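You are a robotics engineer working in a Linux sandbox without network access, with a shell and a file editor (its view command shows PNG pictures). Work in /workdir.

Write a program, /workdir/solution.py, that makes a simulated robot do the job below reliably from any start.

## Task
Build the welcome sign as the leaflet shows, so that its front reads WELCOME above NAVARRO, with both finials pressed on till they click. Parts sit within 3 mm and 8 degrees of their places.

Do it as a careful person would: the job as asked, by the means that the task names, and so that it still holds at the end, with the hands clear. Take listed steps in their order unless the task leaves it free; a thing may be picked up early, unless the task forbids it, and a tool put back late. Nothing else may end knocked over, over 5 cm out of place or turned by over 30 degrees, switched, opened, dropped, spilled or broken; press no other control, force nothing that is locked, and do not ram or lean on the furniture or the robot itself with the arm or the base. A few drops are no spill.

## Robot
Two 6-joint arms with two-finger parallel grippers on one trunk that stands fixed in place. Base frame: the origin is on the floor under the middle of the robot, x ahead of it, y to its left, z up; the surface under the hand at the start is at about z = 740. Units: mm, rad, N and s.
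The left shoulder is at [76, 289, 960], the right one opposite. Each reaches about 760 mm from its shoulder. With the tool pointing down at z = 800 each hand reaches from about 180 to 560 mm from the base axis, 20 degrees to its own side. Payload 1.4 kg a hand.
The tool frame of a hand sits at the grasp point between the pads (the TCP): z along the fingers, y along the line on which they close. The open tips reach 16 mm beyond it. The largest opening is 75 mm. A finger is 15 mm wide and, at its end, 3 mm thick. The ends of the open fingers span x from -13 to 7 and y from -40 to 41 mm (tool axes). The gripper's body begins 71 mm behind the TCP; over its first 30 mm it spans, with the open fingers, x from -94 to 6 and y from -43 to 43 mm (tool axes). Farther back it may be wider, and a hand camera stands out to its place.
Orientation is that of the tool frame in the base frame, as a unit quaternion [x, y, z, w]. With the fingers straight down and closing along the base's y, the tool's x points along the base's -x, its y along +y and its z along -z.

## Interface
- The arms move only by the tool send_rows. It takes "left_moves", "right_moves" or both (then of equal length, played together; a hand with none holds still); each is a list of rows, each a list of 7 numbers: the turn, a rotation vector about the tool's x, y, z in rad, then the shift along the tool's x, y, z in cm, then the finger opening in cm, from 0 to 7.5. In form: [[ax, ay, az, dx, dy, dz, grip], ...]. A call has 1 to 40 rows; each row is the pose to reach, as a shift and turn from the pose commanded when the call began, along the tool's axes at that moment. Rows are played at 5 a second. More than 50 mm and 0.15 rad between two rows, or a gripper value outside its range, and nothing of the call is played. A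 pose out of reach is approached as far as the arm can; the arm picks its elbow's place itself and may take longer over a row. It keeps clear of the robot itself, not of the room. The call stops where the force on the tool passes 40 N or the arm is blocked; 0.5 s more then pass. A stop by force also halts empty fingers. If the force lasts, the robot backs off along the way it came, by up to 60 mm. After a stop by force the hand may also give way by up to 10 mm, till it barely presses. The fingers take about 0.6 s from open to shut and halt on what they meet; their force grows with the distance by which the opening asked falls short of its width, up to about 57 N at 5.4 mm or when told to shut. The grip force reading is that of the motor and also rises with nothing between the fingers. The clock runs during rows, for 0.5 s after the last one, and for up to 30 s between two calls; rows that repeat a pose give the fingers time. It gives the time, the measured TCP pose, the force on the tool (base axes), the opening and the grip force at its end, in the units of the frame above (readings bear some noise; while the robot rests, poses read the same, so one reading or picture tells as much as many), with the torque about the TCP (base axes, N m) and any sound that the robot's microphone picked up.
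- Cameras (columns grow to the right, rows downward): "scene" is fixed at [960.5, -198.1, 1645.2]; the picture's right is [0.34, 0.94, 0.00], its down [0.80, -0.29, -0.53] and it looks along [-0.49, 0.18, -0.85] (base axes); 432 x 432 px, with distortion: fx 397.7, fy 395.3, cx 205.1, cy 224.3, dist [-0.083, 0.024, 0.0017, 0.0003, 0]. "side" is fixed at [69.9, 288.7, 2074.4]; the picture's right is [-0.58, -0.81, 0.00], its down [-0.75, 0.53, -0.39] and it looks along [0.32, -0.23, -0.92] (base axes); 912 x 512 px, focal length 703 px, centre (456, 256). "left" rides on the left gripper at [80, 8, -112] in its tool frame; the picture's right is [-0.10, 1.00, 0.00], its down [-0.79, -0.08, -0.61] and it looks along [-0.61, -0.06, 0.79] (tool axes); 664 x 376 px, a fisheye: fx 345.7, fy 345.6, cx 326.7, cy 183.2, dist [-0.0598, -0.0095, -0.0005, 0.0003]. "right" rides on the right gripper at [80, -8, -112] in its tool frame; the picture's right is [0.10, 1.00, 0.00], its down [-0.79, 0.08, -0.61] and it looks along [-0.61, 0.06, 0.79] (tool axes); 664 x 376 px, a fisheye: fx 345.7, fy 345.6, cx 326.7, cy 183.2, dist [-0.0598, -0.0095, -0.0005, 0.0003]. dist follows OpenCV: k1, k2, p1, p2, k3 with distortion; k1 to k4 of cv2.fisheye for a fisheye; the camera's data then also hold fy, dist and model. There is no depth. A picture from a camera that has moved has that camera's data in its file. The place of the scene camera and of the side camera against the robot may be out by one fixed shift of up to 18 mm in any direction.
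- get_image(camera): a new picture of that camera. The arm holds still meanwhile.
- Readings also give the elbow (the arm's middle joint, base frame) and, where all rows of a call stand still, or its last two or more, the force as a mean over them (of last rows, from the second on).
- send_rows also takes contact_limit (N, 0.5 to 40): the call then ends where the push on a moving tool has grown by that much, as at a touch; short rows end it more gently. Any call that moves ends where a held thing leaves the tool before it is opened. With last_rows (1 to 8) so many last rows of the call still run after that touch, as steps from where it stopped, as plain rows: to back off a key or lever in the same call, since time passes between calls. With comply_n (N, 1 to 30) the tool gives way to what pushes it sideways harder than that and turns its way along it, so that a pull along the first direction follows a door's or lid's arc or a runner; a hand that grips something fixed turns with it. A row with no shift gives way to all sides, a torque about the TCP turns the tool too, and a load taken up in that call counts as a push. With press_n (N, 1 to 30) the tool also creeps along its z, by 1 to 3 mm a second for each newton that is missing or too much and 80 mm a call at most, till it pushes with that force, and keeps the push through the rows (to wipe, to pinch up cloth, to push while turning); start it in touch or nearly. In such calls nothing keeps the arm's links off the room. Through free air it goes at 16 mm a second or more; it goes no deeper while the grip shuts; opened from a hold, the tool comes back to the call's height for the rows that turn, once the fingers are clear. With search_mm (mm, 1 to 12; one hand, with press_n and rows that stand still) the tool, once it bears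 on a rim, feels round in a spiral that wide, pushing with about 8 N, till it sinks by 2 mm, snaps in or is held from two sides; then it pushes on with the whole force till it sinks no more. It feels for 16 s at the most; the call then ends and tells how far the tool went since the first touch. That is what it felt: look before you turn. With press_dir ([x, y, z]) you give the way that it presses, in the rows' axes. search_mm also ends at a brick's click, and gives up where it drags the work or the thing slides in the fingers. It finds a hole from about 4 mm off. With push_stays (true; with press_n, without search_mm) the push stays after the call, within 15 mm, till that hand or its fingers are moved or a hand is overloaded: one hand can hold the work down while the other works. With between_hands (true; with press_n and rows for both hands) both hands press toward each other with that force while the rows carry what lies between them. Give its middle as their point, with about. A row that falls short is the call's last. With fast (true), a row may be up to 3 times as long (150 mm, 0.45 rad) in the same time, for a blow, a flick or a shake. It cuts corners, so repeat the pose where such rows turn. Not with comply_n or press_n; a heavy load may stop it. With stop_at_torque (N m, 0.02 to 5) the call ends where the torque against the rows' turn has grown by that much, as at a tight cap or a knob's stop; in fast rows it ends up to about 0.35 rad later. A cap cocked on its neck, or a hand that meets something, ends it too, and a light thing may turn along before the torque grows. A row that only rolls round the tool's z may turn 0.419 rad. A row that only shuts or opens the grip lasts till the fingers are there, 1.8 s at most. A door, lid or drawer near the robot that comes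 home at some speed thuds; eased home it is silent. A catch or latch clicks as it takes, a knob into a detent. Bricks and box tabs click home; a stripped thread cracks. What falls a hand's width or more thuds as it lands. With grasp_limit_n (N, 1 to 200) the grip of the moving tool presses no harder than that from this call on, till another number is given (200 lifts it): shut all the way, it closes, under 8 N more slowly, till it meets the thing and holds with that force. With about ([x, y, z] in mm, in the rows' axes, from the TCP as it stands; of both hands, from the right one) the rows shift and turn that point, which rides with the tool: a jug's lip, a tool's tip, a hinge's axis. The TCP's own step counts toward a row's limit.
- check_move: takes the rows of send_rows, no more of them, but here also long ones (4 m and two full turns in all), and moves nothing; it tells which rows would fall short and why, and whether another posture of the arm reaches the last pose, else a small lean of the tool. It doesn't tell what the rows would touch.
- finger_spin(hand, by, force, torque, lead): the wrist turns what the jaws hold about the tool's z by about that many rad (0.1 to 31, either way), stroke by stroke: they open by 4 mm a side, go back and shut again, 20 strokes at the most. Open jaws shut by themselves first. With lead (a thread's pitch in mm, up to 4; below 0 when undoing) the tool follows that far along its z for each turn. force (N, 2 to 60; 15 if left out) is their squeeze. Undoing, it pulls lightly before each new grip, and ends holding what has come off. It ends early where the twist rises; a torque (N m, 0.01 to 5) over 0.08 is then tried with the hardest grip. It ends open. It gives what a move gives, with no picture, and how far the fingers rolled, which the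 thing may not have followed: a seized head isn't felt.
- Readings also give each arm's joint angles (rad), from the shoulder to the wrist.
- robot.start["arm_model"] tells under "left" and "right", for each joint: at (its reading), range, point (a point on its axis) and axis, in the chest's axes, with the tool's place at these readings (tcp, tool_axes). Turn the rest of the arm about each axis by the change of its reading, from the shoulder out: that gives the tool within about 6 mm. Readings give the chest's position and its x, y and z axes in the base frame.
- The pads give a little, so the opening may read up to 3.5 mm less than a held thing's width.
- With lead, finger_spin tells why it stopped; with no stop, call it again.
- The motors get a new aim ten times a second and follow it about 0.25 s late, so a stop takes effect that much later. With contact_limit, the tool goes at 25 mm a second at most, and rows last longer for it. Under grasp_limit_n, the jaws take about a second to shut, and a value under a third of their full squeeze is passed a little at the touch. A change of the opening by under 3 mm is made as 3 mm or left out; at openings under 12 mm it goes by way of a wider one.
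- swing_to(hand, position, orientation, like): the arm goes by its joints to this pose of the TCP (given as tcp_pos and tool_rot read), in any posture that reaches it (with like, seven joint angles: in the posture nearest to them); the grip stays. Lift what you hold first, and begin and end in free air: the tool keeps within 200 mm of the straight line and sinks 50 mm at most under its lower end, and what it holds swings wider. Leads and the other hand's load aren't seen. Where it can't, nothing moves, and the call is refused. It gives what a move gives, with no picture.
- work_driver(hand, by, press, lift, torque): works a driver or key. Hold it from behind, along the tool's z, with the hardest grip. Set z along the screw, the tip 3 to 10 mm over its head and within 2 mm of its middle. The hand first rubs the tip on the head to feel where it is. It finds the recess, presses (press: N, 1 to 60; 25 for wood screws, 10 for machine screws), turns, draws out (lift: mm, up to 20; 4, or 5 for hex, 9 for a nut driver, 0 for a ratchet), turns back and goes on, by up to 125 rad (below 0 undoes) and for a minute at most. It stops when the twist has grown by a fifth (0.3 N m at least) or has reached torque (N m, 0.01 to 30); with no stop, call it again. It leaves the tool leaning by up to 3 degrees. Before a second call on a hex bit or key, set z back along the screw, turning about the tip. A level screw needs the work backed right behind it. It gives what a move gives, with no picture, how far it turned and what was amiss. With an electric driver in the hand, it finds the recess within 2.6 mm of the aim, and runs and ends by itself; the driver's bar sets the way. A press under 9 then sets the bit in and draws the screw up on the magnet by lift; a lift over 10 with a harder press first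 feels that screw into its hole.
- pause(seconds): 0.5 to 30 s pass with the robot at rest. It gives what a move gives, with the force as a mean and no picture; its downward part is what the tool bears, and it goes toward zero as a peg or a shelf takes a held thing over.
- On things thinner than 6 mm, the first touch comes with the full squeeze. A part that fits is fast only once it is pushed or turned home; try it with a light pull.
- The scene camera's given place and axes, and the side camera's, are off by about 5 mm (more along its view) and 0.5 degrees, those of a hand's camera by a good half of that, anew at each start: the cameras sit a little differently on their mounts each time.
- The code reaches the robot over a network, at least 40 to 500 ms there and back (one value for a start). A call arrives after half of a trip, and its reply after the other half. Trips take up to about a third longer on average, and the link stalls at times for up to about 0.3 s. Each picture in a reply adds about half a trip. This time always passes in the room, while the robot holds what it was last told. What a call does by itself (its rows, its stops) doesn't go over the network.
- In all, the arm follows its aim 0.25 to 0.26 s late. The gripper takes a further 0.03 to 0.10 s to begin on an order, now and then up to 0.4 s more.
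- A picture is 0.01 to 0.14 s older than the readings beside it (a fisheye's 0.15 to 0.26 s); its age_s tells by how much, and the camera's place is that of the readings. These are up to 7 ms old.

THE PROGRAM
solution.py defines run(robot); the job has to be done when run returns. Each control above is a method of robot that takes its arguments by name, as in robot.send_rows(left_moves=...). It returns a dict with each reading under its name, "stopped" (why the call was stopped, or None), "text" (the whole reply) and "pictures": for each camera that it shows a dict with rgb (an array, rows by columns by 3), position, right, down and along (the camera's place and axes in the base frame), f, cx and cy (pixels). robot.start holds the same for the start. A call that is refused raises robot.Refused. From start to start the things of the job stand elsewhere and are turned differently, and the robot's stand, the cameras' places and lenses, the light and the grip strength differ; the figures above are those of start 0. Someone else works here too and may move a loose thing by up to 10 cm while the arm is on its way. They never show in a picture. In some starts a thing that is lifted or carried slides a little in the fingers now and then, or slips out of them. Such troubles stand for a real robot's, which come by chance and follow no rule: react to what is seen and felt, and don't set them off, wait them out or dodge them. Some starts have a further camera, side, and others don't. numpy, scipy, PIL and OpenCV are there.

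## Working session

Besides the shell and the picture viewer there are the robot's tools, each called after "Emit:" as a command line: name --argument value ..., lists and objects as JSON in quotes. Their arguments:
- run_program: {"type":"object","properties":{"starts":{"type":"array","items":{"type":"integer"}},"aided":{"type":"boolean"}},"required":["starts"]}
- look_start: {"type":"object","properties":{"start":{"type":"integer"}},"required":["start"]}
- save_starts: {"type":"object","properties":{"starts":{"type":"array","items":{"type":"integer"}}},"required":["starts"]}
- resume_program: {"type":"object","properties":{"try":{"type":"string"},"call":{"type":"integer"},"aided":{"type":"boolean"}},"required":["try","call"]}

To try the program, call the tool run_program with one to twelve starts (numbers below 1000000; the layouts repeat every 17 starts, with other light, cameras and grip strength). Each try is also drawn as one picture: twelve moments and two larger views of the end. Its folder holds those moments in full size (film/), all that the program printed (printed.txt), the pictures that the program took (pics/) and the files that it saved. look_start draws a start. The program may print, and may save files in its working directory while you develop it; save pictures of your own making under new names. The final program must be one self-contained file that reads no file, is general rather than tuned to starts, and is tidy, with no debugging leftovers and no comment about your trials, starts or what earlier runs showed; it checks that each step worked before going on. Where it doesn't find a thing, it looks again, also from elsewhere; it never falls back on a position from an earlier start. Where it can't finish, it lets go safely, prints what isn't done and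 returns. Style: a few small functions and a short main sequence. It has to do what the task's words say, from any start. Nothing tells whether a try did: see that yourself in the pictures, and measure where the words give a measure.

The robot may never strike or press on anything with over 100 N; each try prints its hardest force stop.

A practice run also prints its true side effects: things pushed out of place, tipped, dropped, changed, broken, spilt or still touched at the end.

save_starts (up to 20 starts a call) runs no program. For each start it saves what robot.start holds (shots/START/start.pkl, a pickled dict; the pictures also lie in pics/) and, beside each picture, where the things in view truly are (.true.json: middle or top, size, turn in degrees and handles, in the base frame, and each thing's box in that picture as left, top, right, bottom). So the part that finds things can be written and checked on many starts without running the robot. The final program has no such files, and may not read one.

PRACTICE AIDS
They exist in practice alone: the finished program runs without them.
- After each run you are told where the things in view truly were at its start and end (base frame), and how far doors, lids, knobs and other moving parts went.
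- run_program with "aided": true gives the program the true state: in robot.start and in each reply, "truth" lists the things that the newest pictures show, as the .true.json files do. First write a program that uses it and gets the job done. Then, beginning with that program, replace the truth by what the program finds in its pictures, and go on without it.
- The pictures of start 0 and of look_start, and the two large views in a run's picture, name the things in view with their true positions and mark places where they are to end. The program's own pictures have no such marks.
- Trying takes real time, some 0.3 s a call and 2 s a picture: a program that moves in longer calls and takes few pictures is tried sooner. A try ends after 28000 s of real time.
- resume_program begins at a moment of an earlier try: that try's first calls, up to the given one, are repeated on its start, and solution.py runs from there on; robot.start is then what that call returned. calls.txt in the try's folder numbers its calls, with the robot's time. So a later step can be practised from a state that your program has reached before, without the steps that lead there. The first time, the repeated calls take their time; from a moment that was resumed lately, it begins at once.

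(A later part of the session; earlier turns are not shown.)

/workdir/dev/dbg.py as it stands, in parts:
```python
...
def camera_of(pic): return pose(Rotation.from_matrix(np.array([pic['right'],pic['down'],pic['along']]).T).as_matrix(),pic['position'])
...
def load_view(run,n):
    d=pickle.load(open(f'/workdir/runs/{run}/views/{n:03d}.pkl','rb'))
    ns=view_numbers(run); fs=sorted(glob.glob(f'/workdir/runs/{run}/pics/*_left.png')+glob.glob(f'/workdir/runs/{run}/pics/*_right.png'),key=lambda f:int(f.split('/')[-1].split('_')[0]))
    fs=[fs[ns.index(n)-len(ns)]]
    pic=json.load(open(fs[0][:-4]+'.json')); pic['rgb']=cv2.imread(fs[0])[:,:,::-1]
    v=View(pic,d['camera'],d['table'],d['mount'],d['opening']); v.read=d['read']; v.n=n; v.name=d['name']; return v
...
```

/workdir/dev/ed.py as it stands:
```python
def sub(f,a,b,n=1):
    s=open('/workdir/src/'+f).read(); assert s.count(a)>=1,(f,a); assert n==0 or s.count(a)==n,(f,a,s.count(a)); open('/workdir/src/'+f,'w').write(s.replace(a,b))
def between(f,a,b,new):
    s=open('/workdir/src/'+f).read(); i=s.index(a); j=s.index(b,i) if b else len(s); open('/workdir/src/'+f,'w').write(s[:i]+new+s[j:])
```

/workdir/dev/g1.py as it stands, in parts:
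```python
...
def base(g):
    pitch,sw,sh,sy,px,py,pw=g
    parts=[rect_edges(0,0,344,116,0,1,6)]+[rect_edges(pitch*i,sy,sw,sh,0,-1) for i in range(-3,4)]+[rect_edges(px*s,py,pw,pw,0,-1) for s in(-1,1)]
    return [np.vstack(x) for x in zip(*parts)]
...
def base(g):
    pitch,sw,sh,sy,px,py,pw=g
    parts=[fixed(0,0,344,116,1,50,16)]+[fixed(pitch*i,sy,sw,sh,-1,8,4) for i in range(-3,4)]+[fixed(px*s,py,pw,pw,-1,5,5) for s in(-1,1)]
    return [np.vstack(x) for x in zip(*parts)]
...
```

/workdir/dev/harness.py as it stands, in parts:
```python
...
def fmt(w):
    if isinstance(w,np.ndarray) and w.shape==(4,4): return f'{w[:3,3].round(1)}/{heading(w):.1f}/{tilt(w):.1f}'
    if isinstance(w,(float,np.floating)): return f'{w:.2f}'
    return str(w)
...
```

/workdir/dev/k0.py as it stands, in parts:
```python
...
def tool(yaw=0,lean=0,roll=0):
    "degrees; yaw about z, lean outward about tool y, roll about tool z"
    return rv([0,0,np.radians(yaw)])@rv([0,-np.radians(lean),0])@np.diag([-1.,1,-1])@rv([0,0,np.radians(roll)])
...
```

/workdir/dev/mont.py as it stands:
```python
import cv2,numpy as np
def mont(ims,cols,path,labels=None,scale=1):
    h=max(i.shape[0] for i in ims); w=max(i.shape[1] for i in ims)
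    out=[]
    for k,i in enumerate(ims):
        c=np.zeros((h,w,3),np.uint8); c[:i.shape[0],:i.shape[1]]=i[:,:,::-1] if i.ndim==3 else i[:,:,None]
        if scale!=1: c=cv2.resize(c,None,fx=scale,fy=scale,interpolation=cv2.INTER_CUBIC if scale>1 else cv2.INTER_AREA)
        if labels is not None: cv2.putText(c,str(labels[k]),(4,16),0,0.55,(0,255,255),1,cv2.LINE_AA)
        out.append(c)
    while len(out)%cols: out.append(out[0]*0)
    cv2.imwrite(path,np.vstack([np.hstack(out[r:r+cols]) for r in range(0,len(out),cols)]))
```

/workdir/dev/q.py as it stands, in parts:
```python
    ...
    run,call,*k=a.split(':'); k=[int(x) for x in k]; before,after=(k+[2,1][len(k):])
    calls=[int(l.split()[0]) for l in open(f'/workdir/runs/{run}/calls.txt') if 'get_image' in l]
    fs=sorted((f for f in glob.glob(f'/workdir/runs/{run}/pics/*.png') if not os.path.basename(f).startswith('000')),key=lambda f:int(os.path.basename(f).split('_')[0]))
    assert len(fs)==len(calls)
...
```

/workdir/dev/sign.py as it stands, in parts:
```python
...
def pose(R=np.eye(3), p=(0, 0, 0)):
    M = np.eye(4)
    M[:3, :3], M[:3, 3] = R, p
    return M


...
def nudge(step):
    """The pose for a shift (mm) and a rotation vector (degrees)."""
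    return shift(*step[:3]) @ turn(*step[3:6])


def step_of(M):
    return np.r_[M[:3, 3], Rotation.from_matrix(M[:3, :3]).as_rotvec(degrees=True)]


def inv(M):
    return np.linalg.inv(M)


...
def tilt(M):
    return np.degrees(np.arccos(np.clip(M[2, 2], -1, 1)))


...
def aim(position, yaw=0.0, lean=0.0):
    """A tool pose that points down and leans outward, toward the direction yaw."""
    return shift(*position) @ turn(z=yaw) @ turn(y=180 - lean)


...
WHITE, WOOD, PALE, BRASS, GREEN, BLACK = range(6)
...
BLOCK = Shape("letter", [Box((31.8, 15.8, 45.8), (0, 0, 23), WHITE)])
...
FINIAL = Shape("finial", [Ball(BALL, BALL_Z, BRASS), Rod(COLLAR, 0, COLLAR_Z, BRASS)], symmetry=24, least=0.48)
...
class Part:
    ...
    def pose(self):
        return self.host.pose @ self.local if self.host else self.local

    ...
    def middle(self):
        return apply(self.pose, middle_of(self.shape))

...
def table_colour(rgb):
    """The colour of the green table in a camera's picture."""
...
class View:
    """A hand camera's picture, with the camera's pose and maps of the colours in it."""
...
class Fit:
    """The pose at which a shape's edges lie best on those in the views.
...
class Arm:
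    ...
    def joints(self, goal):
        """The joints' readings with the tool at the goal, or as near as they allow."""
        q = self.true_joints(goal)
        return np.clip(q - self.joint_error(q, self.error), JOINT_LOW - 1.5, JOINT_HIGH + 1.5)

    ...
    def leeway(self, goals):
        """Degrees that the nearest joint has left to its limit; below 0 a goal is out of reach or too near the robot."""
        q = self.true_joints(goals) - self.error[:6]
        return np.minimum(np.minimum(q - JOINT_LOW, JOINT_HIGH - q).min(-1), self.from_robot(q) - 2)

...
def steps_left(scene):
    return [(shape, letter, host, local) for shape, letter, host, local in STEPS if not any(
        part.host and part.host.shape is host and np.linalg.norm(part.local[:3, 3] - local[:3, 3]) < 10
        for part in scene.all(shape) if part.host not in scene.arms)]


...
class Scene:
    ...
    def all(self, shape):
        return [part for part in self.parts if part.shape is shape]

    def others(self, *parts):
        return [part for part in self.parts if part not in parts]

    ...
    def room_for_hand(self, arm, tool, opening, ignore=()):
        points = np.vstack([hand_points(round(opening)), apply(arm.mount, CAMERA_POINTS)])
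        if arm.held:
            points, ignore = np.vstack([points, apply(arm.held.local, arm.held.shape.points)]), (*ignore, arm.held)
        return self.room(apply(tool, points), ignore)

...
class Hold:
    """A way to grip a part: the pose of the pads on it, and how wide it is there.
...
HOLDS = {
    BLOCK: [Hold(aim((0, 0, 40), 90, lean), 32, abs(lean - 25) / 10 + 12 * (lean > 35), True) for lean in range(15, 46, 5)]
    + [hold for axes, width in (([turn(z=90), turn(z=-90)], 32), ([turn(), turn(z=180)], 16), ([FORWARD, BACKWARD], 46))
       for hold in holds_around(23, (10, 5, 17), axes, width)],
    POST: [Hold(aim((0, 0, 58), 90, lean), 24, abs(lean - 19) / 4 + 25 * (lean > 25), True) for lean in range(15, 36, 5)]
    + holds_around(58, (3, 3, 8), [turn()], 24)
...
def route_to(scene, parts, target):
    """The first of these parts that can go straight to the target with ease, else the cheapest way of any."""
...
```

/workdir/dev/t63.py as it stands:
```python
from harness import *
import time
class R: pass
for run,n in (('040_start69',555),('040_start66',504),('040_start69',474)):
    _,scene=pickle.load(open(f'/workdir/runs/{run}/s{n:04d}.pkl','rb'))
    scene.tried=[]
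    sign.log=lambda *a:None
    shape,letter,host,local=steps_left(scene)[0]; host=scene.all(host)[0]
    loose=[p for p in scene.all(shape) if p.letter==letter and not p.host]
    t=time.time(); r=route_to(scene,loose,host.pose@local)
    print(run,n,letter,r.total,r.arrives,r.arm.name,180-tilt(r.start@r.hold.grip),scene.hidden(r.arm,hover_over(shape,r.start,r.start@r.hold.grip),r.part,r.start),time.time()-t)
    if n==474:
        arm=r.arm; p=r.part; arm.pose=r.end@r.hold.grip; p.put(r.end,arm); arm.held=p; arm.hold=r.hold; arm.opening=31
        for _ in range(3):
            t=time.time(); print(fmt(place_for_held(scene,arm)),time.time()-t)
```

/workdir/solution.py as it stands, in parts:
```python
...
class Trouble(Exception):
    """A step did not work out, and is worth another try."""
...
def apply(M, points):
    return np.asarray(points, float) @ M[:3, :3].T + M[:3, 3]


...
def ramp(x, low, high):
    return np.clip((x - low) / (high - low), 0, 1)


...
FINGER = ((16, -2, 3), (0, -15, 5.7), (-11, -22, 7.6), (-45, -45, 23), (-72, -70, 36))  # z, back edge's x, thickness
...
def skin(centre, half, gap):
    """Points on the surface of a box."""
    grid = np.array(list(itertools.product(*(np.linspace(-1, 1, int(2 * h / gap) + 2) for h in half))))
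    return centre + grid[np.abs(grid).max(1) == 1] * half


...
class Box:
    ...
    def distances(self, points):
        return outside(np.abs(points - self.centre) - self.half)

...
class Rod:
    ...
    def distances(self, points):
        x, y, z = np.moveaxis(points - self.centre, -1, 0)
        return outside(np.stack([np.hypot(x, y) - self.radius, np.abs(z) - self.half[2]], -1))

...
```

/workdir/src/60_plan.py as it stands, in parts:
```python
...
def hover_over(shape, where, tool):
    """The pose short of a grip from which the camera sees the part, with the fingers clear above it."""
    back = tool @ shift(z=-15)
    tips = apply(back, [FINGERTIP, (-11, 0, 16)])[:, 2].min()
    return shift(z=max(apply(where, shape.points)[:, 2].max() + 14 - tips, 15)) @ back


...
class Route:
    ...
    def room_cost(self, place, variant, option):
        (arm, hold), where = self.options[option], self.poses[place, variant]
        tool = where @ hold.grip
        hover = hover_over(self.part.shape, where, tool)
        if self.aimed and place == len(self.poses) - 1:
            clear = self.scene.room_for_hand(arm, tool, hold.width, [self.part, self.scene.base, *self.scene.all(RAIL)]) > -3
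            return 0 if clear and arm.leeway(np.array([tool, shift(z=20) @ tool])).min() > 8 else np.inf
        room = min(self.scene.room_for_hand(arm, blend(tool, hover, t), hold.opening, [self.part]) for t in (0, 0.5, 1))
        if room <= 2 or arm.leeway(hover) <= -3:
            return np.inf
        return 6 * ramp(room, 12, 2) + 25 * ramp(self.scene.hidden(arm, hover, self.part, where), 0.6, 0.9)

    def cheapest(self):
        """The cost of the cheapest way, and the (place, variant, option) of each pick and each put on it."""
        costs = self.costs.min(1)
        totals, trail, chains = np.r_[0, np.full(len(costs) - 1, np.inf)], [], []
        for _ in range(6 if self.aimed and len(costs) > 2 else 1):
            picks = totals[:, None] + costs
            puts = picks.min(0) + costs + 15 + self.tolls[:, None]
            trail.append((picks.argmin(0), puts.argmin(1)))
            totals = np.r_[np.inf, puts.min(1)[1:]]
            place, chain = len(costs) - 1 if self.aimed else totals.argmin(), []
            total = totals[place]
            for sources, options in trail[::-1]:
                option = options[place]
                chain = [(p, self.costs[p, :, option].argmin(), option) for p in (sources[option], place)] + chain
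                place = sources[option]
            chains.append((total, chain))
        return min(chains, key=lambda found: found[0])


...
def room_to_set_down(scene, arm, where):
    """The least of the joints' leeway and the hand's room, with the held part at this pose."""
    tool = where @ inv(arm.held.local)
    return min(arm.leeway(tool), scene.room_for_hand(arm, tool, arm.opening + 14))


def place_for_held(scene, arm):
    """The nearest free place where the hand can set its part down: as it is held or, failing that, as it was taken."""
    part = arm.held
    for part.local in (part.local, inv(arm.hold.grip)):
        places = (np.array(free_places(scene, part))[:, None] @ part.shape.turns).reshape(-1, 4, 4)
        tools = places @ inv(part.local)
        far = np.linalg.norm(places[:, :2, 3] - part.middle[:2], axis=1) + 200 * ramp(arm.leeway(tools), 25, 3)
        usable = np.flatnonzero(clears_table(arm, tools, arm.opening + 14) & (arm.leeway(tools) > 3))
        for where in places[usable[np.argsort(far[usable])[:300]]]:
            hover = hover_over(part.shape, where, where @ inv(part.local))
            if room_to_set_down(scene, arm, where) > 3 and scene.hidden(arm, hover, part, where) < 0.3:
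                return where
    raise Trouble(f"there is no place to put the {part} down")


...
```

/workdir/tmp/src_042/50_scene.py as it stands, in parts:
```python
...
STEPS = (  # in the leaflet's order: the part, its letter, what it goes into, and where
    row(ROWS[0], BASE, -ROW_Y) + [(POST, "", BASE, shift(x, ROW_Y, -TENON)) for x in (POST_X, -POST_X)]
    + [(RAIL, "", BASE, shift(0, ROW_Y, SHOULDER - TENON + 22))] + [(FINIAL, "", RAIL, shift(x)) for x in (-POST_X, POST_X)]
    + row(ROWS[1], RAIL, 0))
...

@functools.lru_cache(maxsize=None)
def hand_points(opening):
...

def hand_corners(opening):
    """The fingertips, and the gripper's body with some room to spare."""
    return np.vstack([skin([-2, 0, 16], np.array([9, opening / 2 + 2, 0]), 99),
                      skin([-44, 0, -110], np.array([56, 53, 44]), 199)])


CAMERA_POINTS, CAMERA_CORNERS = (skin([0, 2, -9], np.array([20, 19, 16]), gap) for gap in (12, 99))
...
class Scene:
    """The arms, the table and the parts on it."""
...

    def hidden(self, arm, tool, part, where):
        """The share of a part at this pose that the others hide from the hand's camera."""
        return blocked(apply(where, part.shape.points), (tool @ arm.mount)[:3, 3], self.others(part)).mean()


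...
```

View /workdir/tmp/b.png

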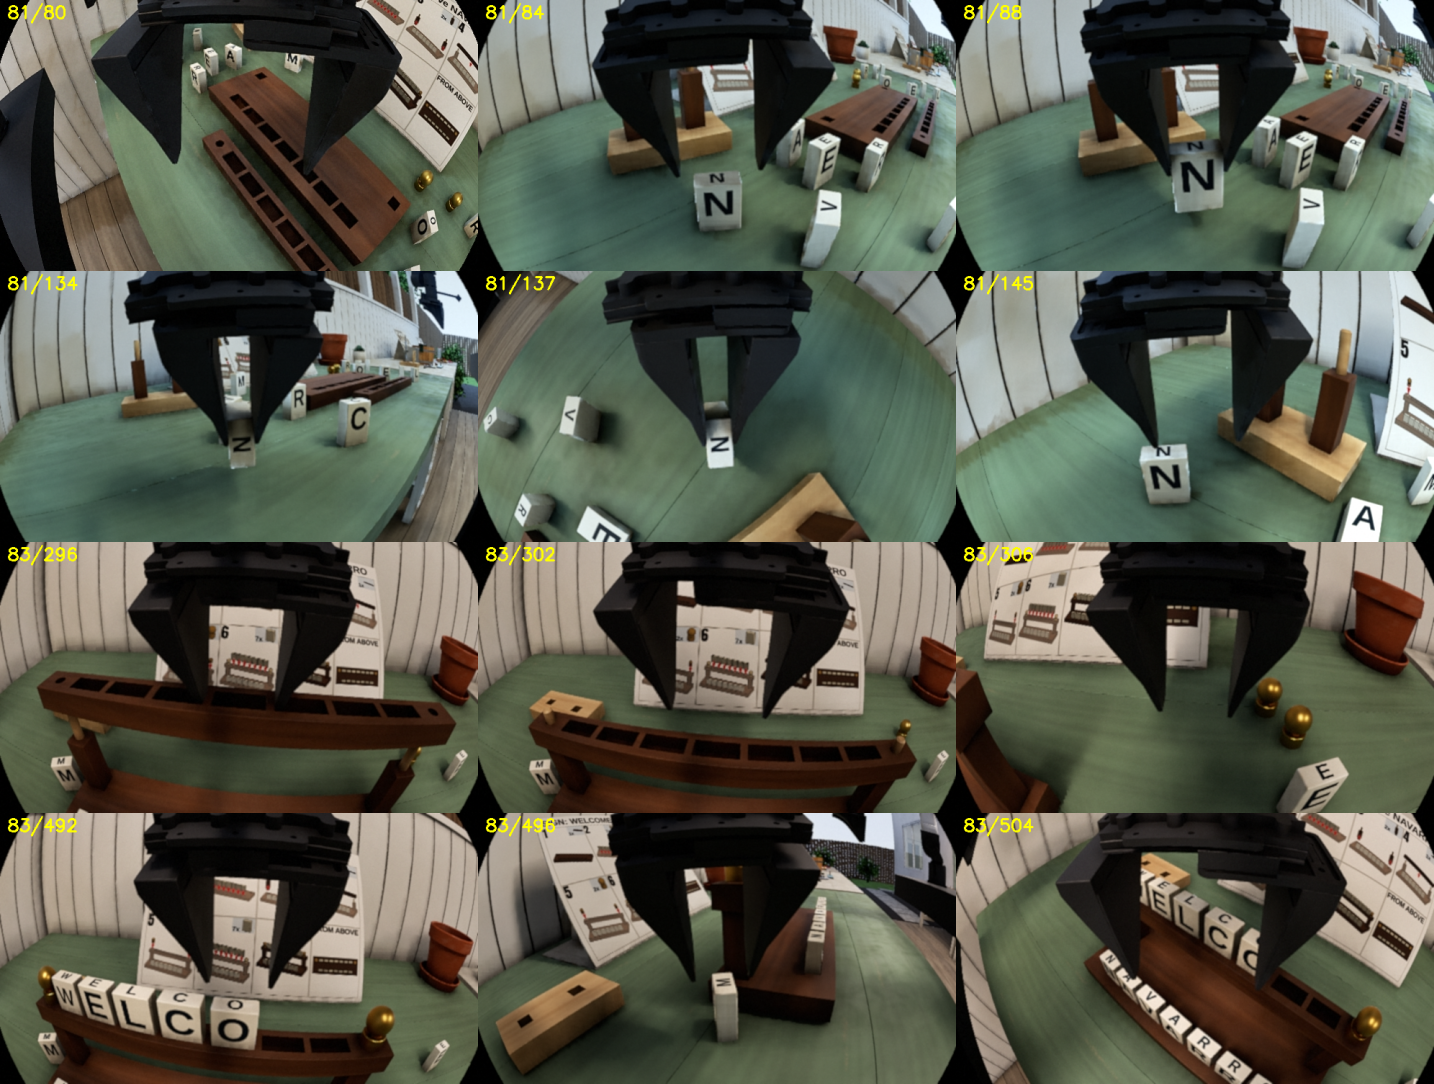

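View /workdir/tmp/a.png

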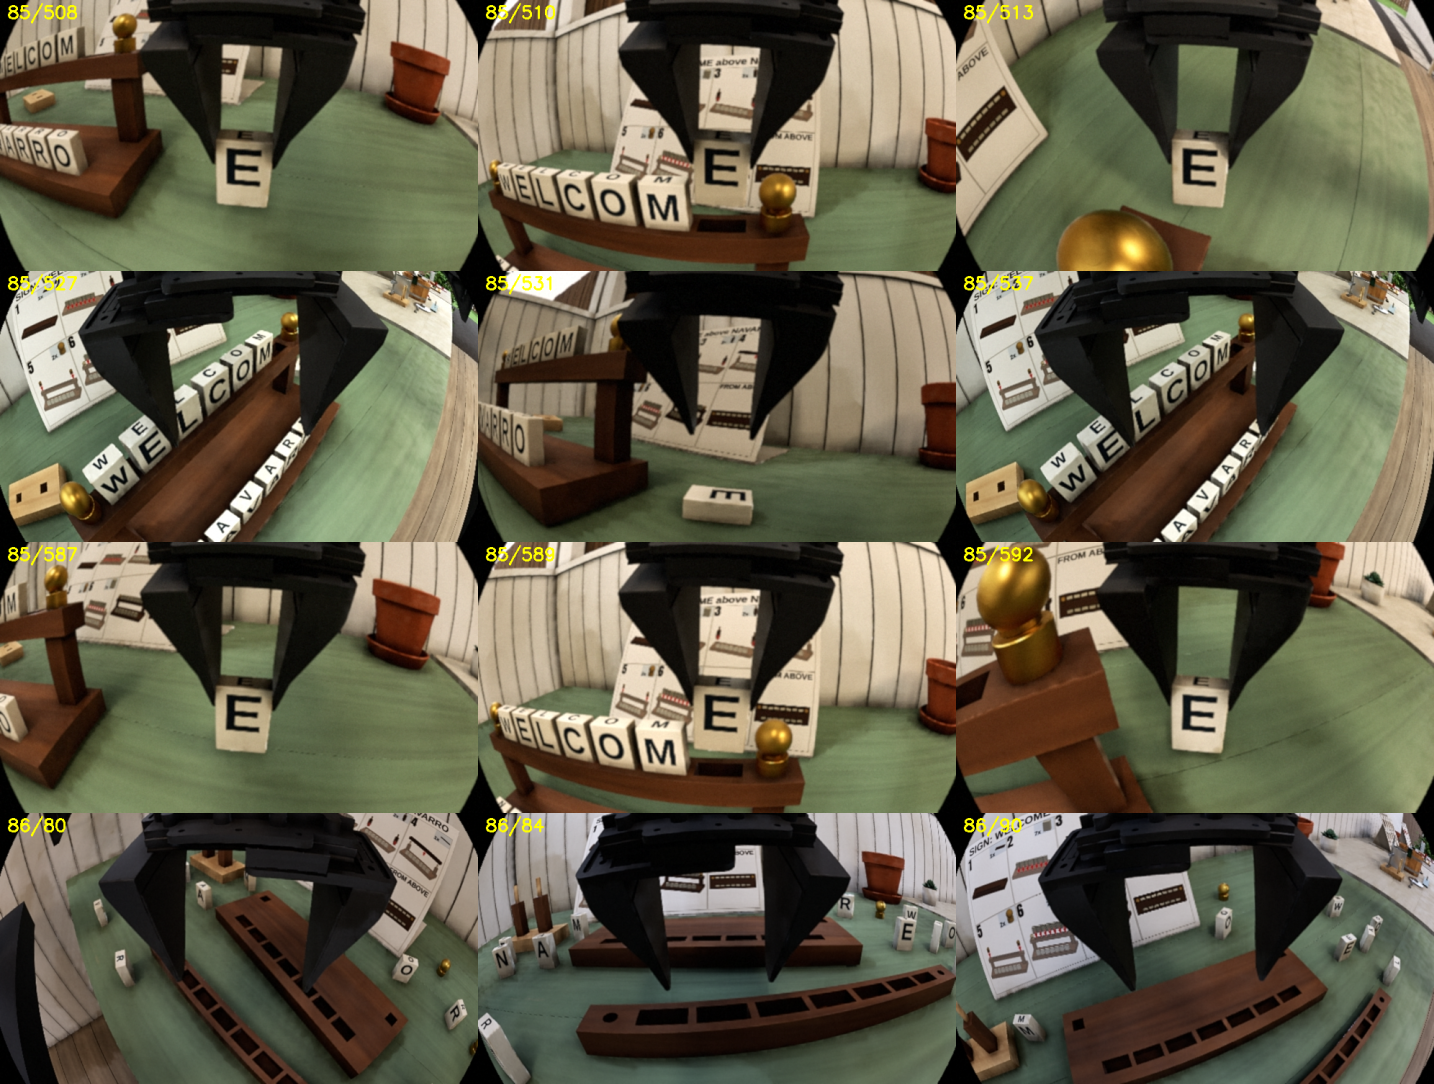

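```bash
cd /workdir/dev; cat dbg.py | head -60; cat > t64.py <<'E'
from harness import *
import json,os
def raw(run,call,table=None):
    calls=[int(l.split()[0]) for l in open(f'/workdir/runs/{run}/calls.txt') if 'get_image' in l]
    fs=sorted((f for f in glob.glob(f'/workdir/runs/{run}/pics/*.png') if not os.path.basename(f).startswith('000')),key=lambda f:int(os.path.basename(f).split('_')[0]))
    f=fs[calls.index(call)]; p=json.load(open(f[:-3]+'json')); p['rgb']=cv2.imread(f)[:,:,::-1]
    name='left' if 'left' in f else 'right'
    table=table_colour(cv2.imread(f'/workdir/runs/{run}/pics/000_{name}.png')[:,:,::-1])
    s=1 if name=='left' else -1
    mount=pose(Rotation.from_matrix(np.array([[-.1*s,1,0],[-.79,-.08*s,-.61],[-.61,-.06*s,.79]]).T).as_matrix(),(80,8*s,-112))
    return View(p,camera_of(p),table,mount,31)
ims=[]
for a,b in((508,510),(587,589)):
    v=raw('043_start85',a)
    fits=[Fit([v],BLOCK,v.tool@inv(Hold(aim((0,0,40),90,lean),32,0).grip),(4,4,4,2,4,2),(),v.tool[:3,:3]) for lean in (15,25,35)]
    f=max(fits,key=lambda f:f.share); local=inv(v.tool)@f.pose; print(a,[(round(f.share,2),f.count) for f in fits])
    v=raw('043_start85',b)
    for k in(1,2.5):
        f=Fit([v],BLOCK,v.tool@local,np.array((2,.5,2,.6,2.5,.6))*k,(),v.tool[:3,:3]); print(b,k,f.share,f.count,step_of(inv(v.tool@local)@f.pose))
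    ims.append(cv2.resize(np.ascontiguousarray(v.rgb[::-1,::-1][150:330,230:450]),None,fx=3,fy=3,interpolation=cv2.INTER_CUBIC))
    ims.append(cv2.resize(np.dstack([v.colours[WHITE]]*3)[::-1,::-1][150:330,230:450].copy(),None,fx=3,fy=3))
mont(ims,2,'/workdir/tmp/a.png',[510,510,589,589])
E
python3 t64.py
```

```text
import sys; sys.path.insert(0,'/workdir/dev')
from sign import *
import sign, pickle, time
from mont import mont
np.set_printoptions(precision=2,suppress=True,linewidth=170)
def camera_of(pic): return pose(Rotation.from_matrix(np.array([pic['right'],pic['down'],pic['along']]).T).as_matrix(),pic['position'])
def show(view,parts=(),scale=1,crop=None,mask=False,others=None):
    im=(np.clip(view.rgb*view.balance*0.5,0,1)**0.8*255).astype(np.uint8)
    if mask: im[view.clear<128]=im[view.clear<128]//2+np.uint8([0,0,90])
    im=cv2.resize(im,None,fx=scale,fy=scale,interpolation=cv2.INTER_CUBIC)
    for p in parts:
        s=Scan(view,p.shape,p.pose,[o for o in (parts if others is None else others) if o is not p],2)
        if not s.count: continue
        o,w=s.peaks()
        for u,a,b in zip(s.pixels,o,w):
            c=(0,255,255) if abs(a)<0.8 and b>0.3 else (255,0,255)
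            x,y=np.int32(((u+0.5)*scale-0.5).round())
            im[max(y,0):y+1+(scale>1),max(x,0):x+1+(scale>1)]=c
    if crop is not None:
        c,w,h=crop; u,v=np.int32(view.project(np.array(c,float))*scale)
        u=np.clip(u-w//2,0,im.shape[1]-w); v=np.clip(v-h//2,0,im.shape[0]-h); im=im[v:v+h,u:u+w]
    return np.ascontiguousarray(im[::-1,::-1])
import json,glob
def load_view(run,n):
    d=pickle.load(open(f'/workdir/runs/{run}/views/{n:03d}.pkl','rb'))
    ns=view_numbers(run); fs=sorted(glob.glob(f'/workdir/runs/{run}/pics/*_left.png')+glob.glob(f'/workdir/runs/{run}/pics/*_right.png'),key=lambda f:int(f.split('/')[-1].split('_')[0]))
    fs=[fs[ns.index(n)-len(ns)]]
    pic=json.load(open(fs[0][:-4]+'.json')); pic['rgb']=cv2.imread(fs[0])[:,:,::-1]
    v=View(pic,d['camera'],d['table'],d['mount'],d['opening']); v.read=d['read']; v.n=n; v.name=d['name']; return v
def view_numbers(run): return sorted(int(f[-20:].split('/')[-1][:-4]) for f in glob.glob(f'/workdir/runs/{run}/views/*.pkl'))
def top_view(scene,extra=()):
    im=np.zeros(scene.from_edge.shape+(3,),np.uint8); im[scene.from_edge>0]=(40,90,40); im[scene.from_leaflet<0]=(160,160,160)
    im=np.ascontiguousarray(im.transpose(1,0,2)[::-1,::-1])
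    px=lambda P: np.int32(np.c_[len(MAP_Y)-1-(P[:,1]-MAP_Y[0])/CELL,len(MAP_X)-1-(P[:,0]-MAP_X[0])/CELL].round())
    for p in list(scene.parts)+list(extra):
        P=px(apply(p.pose,p.shape.points)); cv2.polylines(im,[cv2.convexHull(P)],True,(255,60,60) if p in extra else (255,255,255))
        if p.letter: cv2.putText(im,p.letter,tuple(int(c) for c in P.mean(0)+[-5,-6]),0,.45,(255,255,0))
    return im
import copyreg
def _shape(n): return getattr(sign,n)
copyreg.pickle(Shape,lambda s:(_shape,([k for k,v in vars(sign).items() if v is s][0],)))
508 [(np.float64(0.7), np.int64(46)), (np.float64(0.88), np.int64(43)), (np.float64(0.93), np.int64(43))]
510 1 0.627906976744186 43 [-0.43 -2.16  0.24 -0.91  0.11 -0.08]
510 2.5 0.6511627906976745 43 [-1.26 -3.64  0.97 -0.81  0.44 -0.07]
587 [(np.float64(0.81), np.int64(52)), (np.float64(0.89), np.int64(45)), (np.float64(0.87), np.int64(45))]
589 1 0.7333333333333333 45 [-0.23  0.71 -0.65 -0.61  0.03 -0.02]
589 2.5 0.8 45 [-0.42  1.16 -1.06 -1.05 -0.07 -0.15]
```

View /workdir/tmp/a.png

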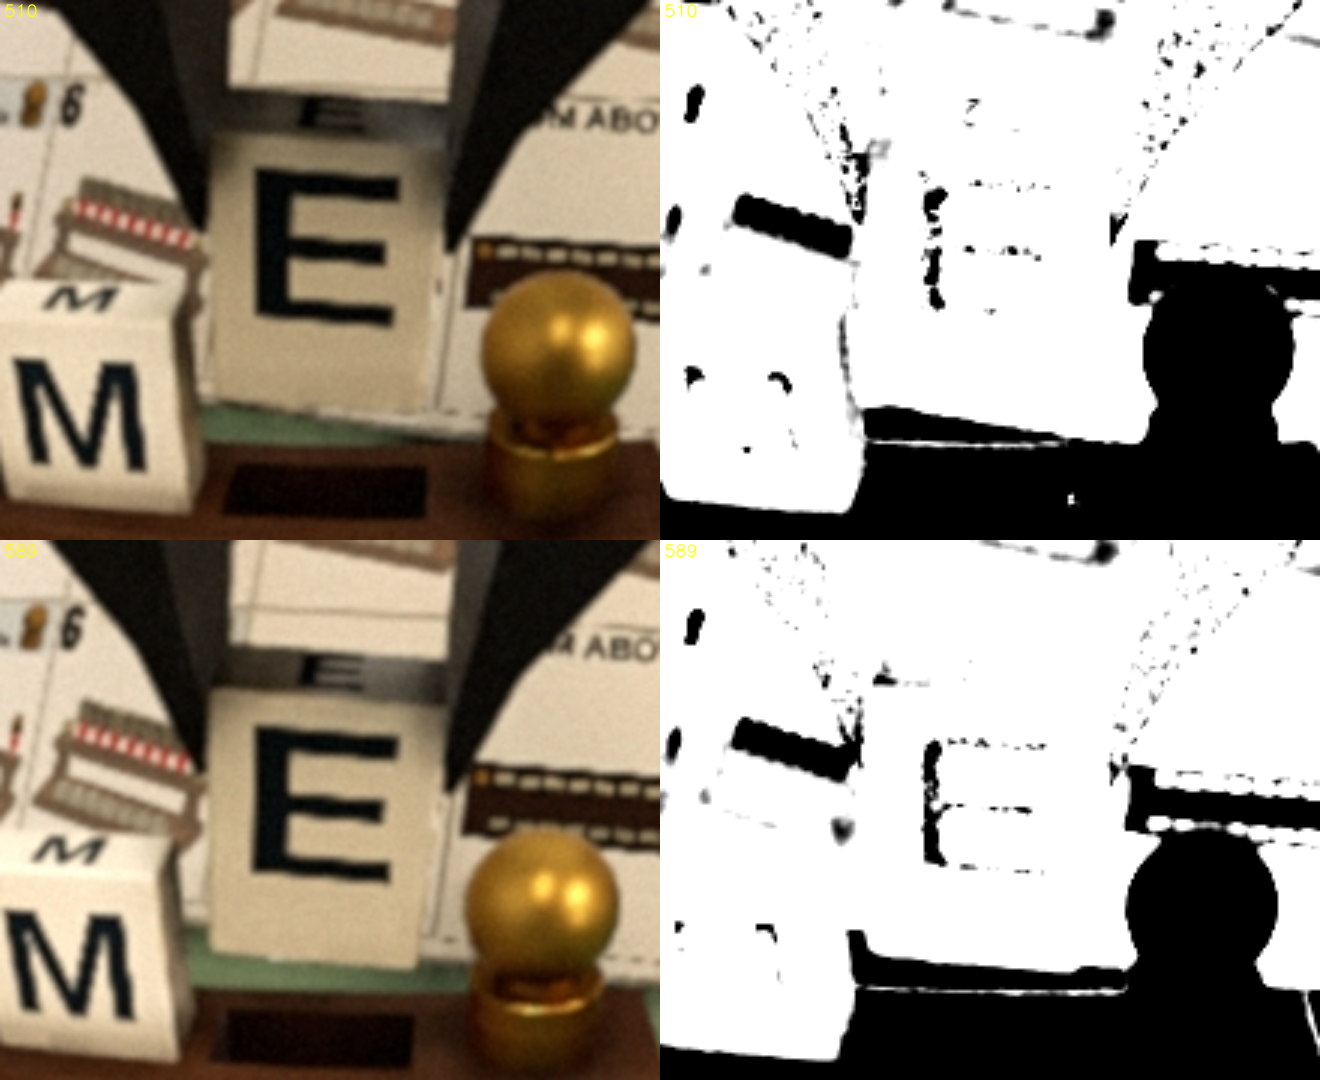

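```bash
cd /workdir/dev; python3 - <<'E'
from ed import *
between('50_scene.py','@functools.lru_cache','def hand_corners','''BODY_POINTS = np.vstack([skin([-44, 0, -110], np.array([53, 50, 41]), 18), skin([-44, 0, -185], np.full(3, 33), 22)])


@functools.lru_cache(maxsize=None)
def hand_points(opening):
    """Points on the fingers, the gripper's body and the wrist, in the tool frame."""
    z, back, thick = np.array(FINGER[::-1]).T
    rings = [(x, side * (opening / 2 + y), at) for at in (16, 8, 0, -8, -16, -26, -38, -50, -62)
             for x in np.linspace(min(np.interp(at, z, back), -11), 6.5, 4)
             for y in (0, np.interp(at, z, thick)) for side in (-1, 1)]
    return np.vstack([rings, BODY_POINTS])


''')
sub('50_scene.py','''    def hidden(self''','''    def room_for_body(self, arm, tool):
        """How far the gripper's body and the camera, which the camera cannot watch, stay from the parts."""
        points = apply(tool, np.vstack([BODY_POINTS, apply(arm.mount, CAMERA_POINTS)]))
        return min(distances(points, part).min() for part in self.parts)

    def hidden(self''')
between('60_plan.py','        return 6 * ramp(room, 12, 2) + 25','\n    def cheapest','''        return (6 * ramp(room, 12, 2) + 14 * ramp(self.scene.room_for_body(arm, tool), 14, 3)
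                + 25 * ramp(self.scene.hidden(arm, hover, self.part, where), 0.6, 0.9))
''')
between('60_plan.py','''        for where in places[usable''','''    raise Trouble(f"there is no place''','''        for room, i in itertools.product((25, 3), usable[np.argsort(far[usable])[:300]]):
            if scene.room_for_body(arm, tools[i]) > room and room_to_set_down(scene, arm, places[i]) > 3:
                if scene.hidden(arm, hover_over(part.shape, places[i], tools[i]), part, places[i]) < 0.3:
                    return places[i]
''')
E
./build.sh; python3 t63.py; cp full.py ../solution.py; cat full.py; cp ../runs/043_start88/solution.py ../tmp/final_042.py
```

```text
040_start69 555 O 34.925386841798826 False right 60.45093445975979 0.0 4.410054683685303
040_start66 504 M 33.80893178005731 False left 29.960259402757714 0.0 1.831468105316162
040_start69 474 O 14.940000001341105 True right 25.126659431388873 0.0 0.20992064476013184
[348.6 -46.8 739.9]/2.0/0.0 0.07802891731262207
[350.3 -36.7 739.9]/-87.6/0.0 0.0700676441192627
[351.7 -39.1 739.9]/-39.2/0.0 0.07483148574829102
import sys; sys.path.insert(0,'/workdir/dev')
from harness import *
def run(robot):
    w=setup(robot); checkpoints(); quiet(sign.run,w)
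```

```bash
cd /workdir/dev; cat > t65.py <<'E'
from harness import *
_,scene=pickle.load(open('/workdir/runs/040_start66/s0504.pkl','rb')); scene.tried=[]
sign.log=lambda *a:None
shape,letter,host,local=steps_left(scene)[0]; host=scene.all(host)[0]
loose=[p for p in scene.all(shape) if p.letter==letter and not p.host]
r=route_to(scene,loose,host.pose@local); arm=r.arm
print(fmt(r.start),fmt(scene.base.pose))
where=r.start@nudge([8.34,-1.23,-2.94,.28,-.28,.47])
for name,tool in(('planned',r.start@r.hold.grip),('corrected',where@r.hold.grip),('reached',where@r.hold.grip@inv(nudge([11.58,-5.5,5.32,.72,2.4,-.73])))):
    print(name,fmt(tool),scene.room_for_body(arm,tool),scene.room_for_hand(arm,tool,r.hold.opening,[r.part]))
    P=hand_points(round(r.hold.opening))
    for p in scene.others(r.part):
        d=distances(apply(tool,P),p)
        if d.min()<25: print('   ',p,round(d.min(),1),P[d.argmin()],'part in tool',apply(inv(tool),p.middle))
E
python3 t65.py; ls ../runs/043_start83/film
```

```text
[471.2 181.3 739.8]/-62.1/0.2 [443.9 -28.1 765.7]/-90.4/0.9
planned [462.9 196.8 785.1]/117.7/142.5 30.95121830814845 30.797878688141665
corrected [465.2 188.9 782.1]/118.0/142.3 22.60848878431784 22.279474333059184
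    base 22.3 [-11. -19.  16.] part in tool [-126.31 -121.9   132.41]
    finial 22.6 [-97.   -16.67 -69.  ] part in tool [-110.72  -20.67  -37.26]
reached [472.4 186.6 793.8]/117.0/139.8 30.158779078752307 25.00455511476935
00_0s.png
01_39s.png
02_76s.png
03_138s.png
04_206s.png
05_298s.png
06_416s.png
07_578s.png
08_758s.png
09_943s.png
10_1108s.png
11_1276s.png
```

View /workdir/runs/043_start83/film.png

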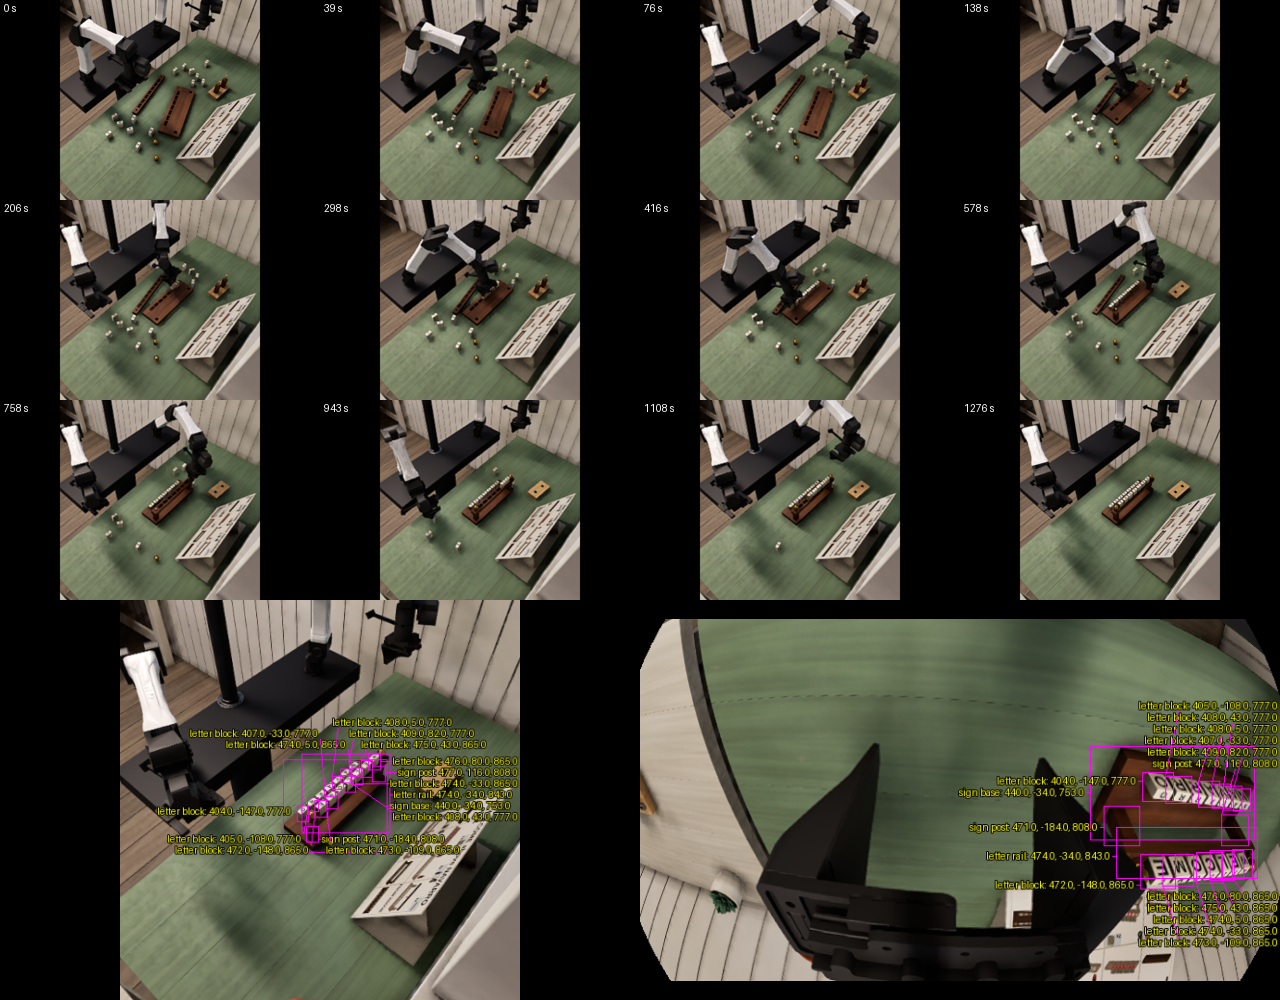

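```bash
cd /workdir/dev; cat > t65.py <<'E'
from harness import *
_,scene=pickle.load(open('/workdir/runs/040_start66/s0504.pkl','rb')); scene.tried=[]
M=[p for p in scene.all(BLOCK) if p.letter=='M'][0]; arm=scene.arms[0]
v=load_view('040_start66',508)
where=M.pose@nudge([8.34,-1.23,-2.94,.28,-.28,.47])
hold=min(HOLDS[BLOCK],key=lambda h:np.linalg.norm(step_of(inv(v.tool)@hover_over(BLOCK,M.pose,M.pose@h.grip))))
print(fmt(v.tool),hold.width)
for name,tool in(('planned',M.pose@hold.grip),('corrected',where@hold.grip),('reached',where@hold.grip@inv(nudge([11.58,-5.5,5.32,.72,2.4,-.73])))):
    print(name,fmt(tool),scene.room_for_body(arm,tool),scene.room_for_hand(arm,tool,hold.opening,[M]),arm.leeway(tool),arm.joints(tool))
    P=hand_points(round(hold.opening))
    for p in scene.others(M):
        d=distances(apply(tool,P),p)
        if d.min()<25: print('   ',p,round(d.min(),1),P[d.argmin()],'part in tool',apply(inv(tool),p.middle))
E
python3 t65.py
```

```text
[459.4 201.  816.4]/117.3/149.9 16
planned [464.  194.6 786.1]/117.8/150.0 14.216087768889413 14.216087768889413 58.3848584717975 [ -9.19  35.01 106.47  20.69 -26.62  48.66]
    finial 14.2 [-97.   -16.67 -69.  ] part in tool [-107.62  -22.21  -45.46]
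corrected [466.4 186.7 783.1]/118.1/149.8 6.228002925218178 6.228002925218178 58.8508962602798 [-10.27  35.7  106.31  19.14 -26.15  47.05]
    base 20.4 [-11. -19.  16.] part in tool [-139.86 -121.9   114.39]
    rail 19.5 [-49.63 -16.   -50.  ] part in tool [-198.34  -92.53   45.15]
    finial 6.2 [-97.   -16.67 -69.  ] part in tool [-102.26  -20.67  -51.8 ]
reached [474.3 183.1 794. ]/117.2/147.3 15.747514681816096 15.747514681816096 57.50311741471447 [-10.04  34.53 106.13  18.22 -27.5   47.1 ]
    base 24.8 [-11. -19.  16.] part in tool [-124.95 -127.11  123.97]
    rail 15.9 [-32.15 -30.39 -26.  ] part in tool [-185.89  -96.13   57.61]
    finial 15.7 [-97.   -16.67 -69.  ] part in tool [-93.01 -24.23 -42.39]
    post 24.8 [-11. -19.  16.] part in tool [-50.38 -25.21  25.3 ]
```

```bash
cd /workdir/dev; python3 - <<'E'
from ed import *
between('50_scene.py','    def room_for_body','    def hidden','''    def room_for_body(self, arm, tool, part):
        """How far the gripper's body and the camera stay from all parts but this one."""
        points = apply(tool, np.vstack([BODY_POINTS, apply(arm.mount, CAMERA_POINTS)]))
        return min(distances(points, other).min() for other in self.others(part))

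''')
sub('60_plan.py','room_for_body(arm, tool), 14, 3)','room_for_body(arm, tool, self.part), 26, 4)')
sub('60_plan.py','room_for_body(arm, tools[i]) >','room_for_body(arm, tools[i], part) >')
E
./build.sh; python3 t63.py; cat > t66.py <<'E'
"routes chosen at all checkpoints, with and without the cost of the body's room"
from harness import *
import sys
sign.log=lambda *a:None
old=Scene.room_for_body; n=d=0
for f in sorted(glob.glob(f'/workdir/runs/{sys.argv[1]}*/s0*.pkl')):
    _,scene=pickle.load(open(f,'rb')); scene.tried=[]
    if not steps_left(scene) or any(p.host and not p.pressed for p in scene.all(FINIAL)) or len(steps_left(scene))==len(STEPS): continue
    shape,letter,host,local=steps_left(scene)[0]; host=scene.all(host)[0]
    loose=sorted((p for p in scene.all(shape) if p.letter==letter and not p.host),key=lambda p:-p.middle[1]); out=[]
    for fn in(old,lambda *a:99):
        Scene.room_for_body=fn; sign.DICE=np.random.default_rng(1); t=time.time()
        r=route_to(scene,loose,host.pose@local)
        out.append((r.arm.name,r.arrives,round(180-tilt(r.start@r.hold.grip)),r.hold.width,round(old(scene,r.arm,r.start@r.hold.grip,r.part)),round(old(scene,r.arm,r.end@r.hold.grip,r.part)),round(r.total),round(time.time()-t,1)) if r else None)
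    n+=1
    if out[0] is None or out[1] is None or out[0][:4]!=out[1][:4]: d+=1; print(f[14:],shape.name,letter,out[1],'->',out[0],flush=True)
print(n,d)
E
python3 t66.py 040_start6 > ../tmp/r1.txt & python3 t66.py 039 > ../tmp/r2.txt; wait; cat ../tmp/r1.txt ../tmp/r2.txt
```

```text
040_start69 555 O 43.167603266434824 False right 45.45214786217869 0.0 2.907360792160034
040_start66 504 M 33.40740747471368 False left 37.46012654303706 0.0 2.1672000885009766
040_start69 474 O 14.940000001341105 True right 25.126659431388873 0.0 0.22054839134216309
[348.6 -46.8 739.9]/2.0/0.0 0.07672238349914551
[350.3 -36.7 739.9]/-87.6/0.0 0.06436657905578613
[351.7 -39.1 739.9]/-39.2/0.0 0.07162666320800781
040_start63/s0263.pkl post  ('left', False, 53, 24, 16, 58, 35, 0.7) -> ('left', False, 45, 24, 35, 67, 35, 0.7)
040_start63/s0500.pkl letter M ('left', False, 8, 32, 13, 64, 34, 1.5) -> ('left', False, 30, 16, 35, 89, 34, 1.6)
040_start64/s0287.pkl finial  ('right', False, 25, 24, 50, 53, 34, 1.1) -> ('right', False, 37, 24, 24, 57, 34, 1.3)
040_start64/s0332.pkl finial  ('right', True, 25, 24, 11, 87, 18, 0.1) -> ('right', True, 35, 24, 24, 85, 24, 0.2)
040_start65/s0226.pkl post  ('left', False, 53, 24, 22, 31, 36, 1.4) -> ('left', False, 45, 24, 45, 40, 36, 1.4)
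040_start65/s0422.pkl letter W ('right', False, 26, 32, 59, 16, 37, 1.6) -> ('right', False, 53, 32, 44, 38, 39, 2.3)
040_start66/s0504.pkl letter M ('left', False, 30, 16, 14, 85, 34, 1.9) -> ('left', False, 37, 16, 31, 102, 33, 2.4)
040_start66/s0531.pkl letter M ('left', False, 37, 16, 24, 101, 33, 2.3) -> ('left', False, 45, 16, 39, 86, 34, 2.4)
040_start67/s0238.pkl post  ('left', False, 53, 24, 18, 25, 36, 1.5) -> ('left', False, 45, 24, 39, 29, 36, 1.4)
040_start67/s0505.pkl letter M ('left', False, 30, 16, 23, 84, 34, 2.0) -> ('left', False, 37, 16, 41, 102, 34, 2.1)
040_start68/s0454.pkl letter M ('left', False, 15, 32, 12, 73, 33, 1.4) -> ('left', False, 45, 16, 37, 70, 34, 2.1)
040_start69/s0619.pkl letter O ('right', False, 53, 16, 9, 53, 35, 2.2) -> ('right', False, 61, 16, 14, 69, 42, 4.6)
040_start69/s0651.pkl letter O ('right', False, 53, 16, 12, 53, 34, 2.1) -> ('right', False, 46, 16, 13, 62, 42, 2.9)
168 13
039_start55/s0503.pkl letter E ('right', True, 25, 32, 7, 69, 20, 0.2) -> ('right', True, 35, 32, 11, 69, 32, 0.2)
039_start56/s0466.pkl letter L ('left', True, 35, 32, 22, 69, 17, 0.2) -> ('left', True, 30, 32, 30, 69, 18, 0.2)
039_start56/s0538.pkl letter E ('right', True, 30, 32, 16, 69, 18, 0.2) -> ('right', True, 35, 32, 20, 69, 23, 0.2)
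039_start57/s0244.pkl post  ('left', False, 53, 24, 17, 61, 35, 0.6) -> ('left', False, 45, 24, 39, 71, 35, 0.6)
039_start57/s0463.pkl letter E ('left', True, 25, 32, 15, 70, 15, 0.2) -> ('left', True, 15, 32, 24, 71, 18, 0.3)
039_start58/s0230.pkl post  ('left', False, 45, 24, 45, 14, 36, 1.5) -> ('left', False, 52, 24, 34, 27, 37, 1.5)
039_start59/s0229.pkl post  ('left', False, 53, 24, 17, 27, 37, 1.5) -> ('left', False, 45, 24, 36, 41, 36, 1.5)
039_start59/s0262.pkl post  ('left', False, 60, 24, 16, 91, 35, 0.7) -> ('left', False, 45, 24, 39, 96, 35, 0.8)
039_start59/s0317.pkl finial  ('right', False, 52, 24, 26, 23, 36, 1.4) -> ('right', False, 53, 24, 31, 37, 36, 1.6)
039_start59/s0333.pkl finial  ('left', True, 20, 24, 16, 88, 15, 0.1) -> ('left', True, 25, 24, 25, 87, 17, 0.4)
039_start59/s0360.pkl finial  ('right', True, 35, 24, 7, 85, 26, 0.1) -> ('right', False, 53, 24, 33, 30, 34, 0.8)
039_start59/s0427.pkl letter W ('right', False, 35, 32, 19, 30, 35, 2.6) -> ('right', False, 53, 16, 105, 52, 35, 2.5)
039_start59/s0549.pkl letter E ('right', False, 30, 16, 28, 38, 33, 2.1) -> ('right', False, 52, 16, 75, 104, 34, 2.0)
039_start61/s0414.pkl finial  ('right', False, 45, 24, 9, 19, 36, 0.7) -> ('right', False, 50, 24, 28, 36, 33, 1.5)
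039_start62/s0355.pkl finial  ('right', True, 30, 24, 16, 86, 19, 0.2) -> ('right', True, 25, 24, 25, 87, 20, 0.3)
039_start62/s0494.pkl letter M ('left', False, 20, 32, 16, 42, 32, 1.2) -> ('left', False, 45, 16, 65, 94, 35, 1.9)
188 16
```

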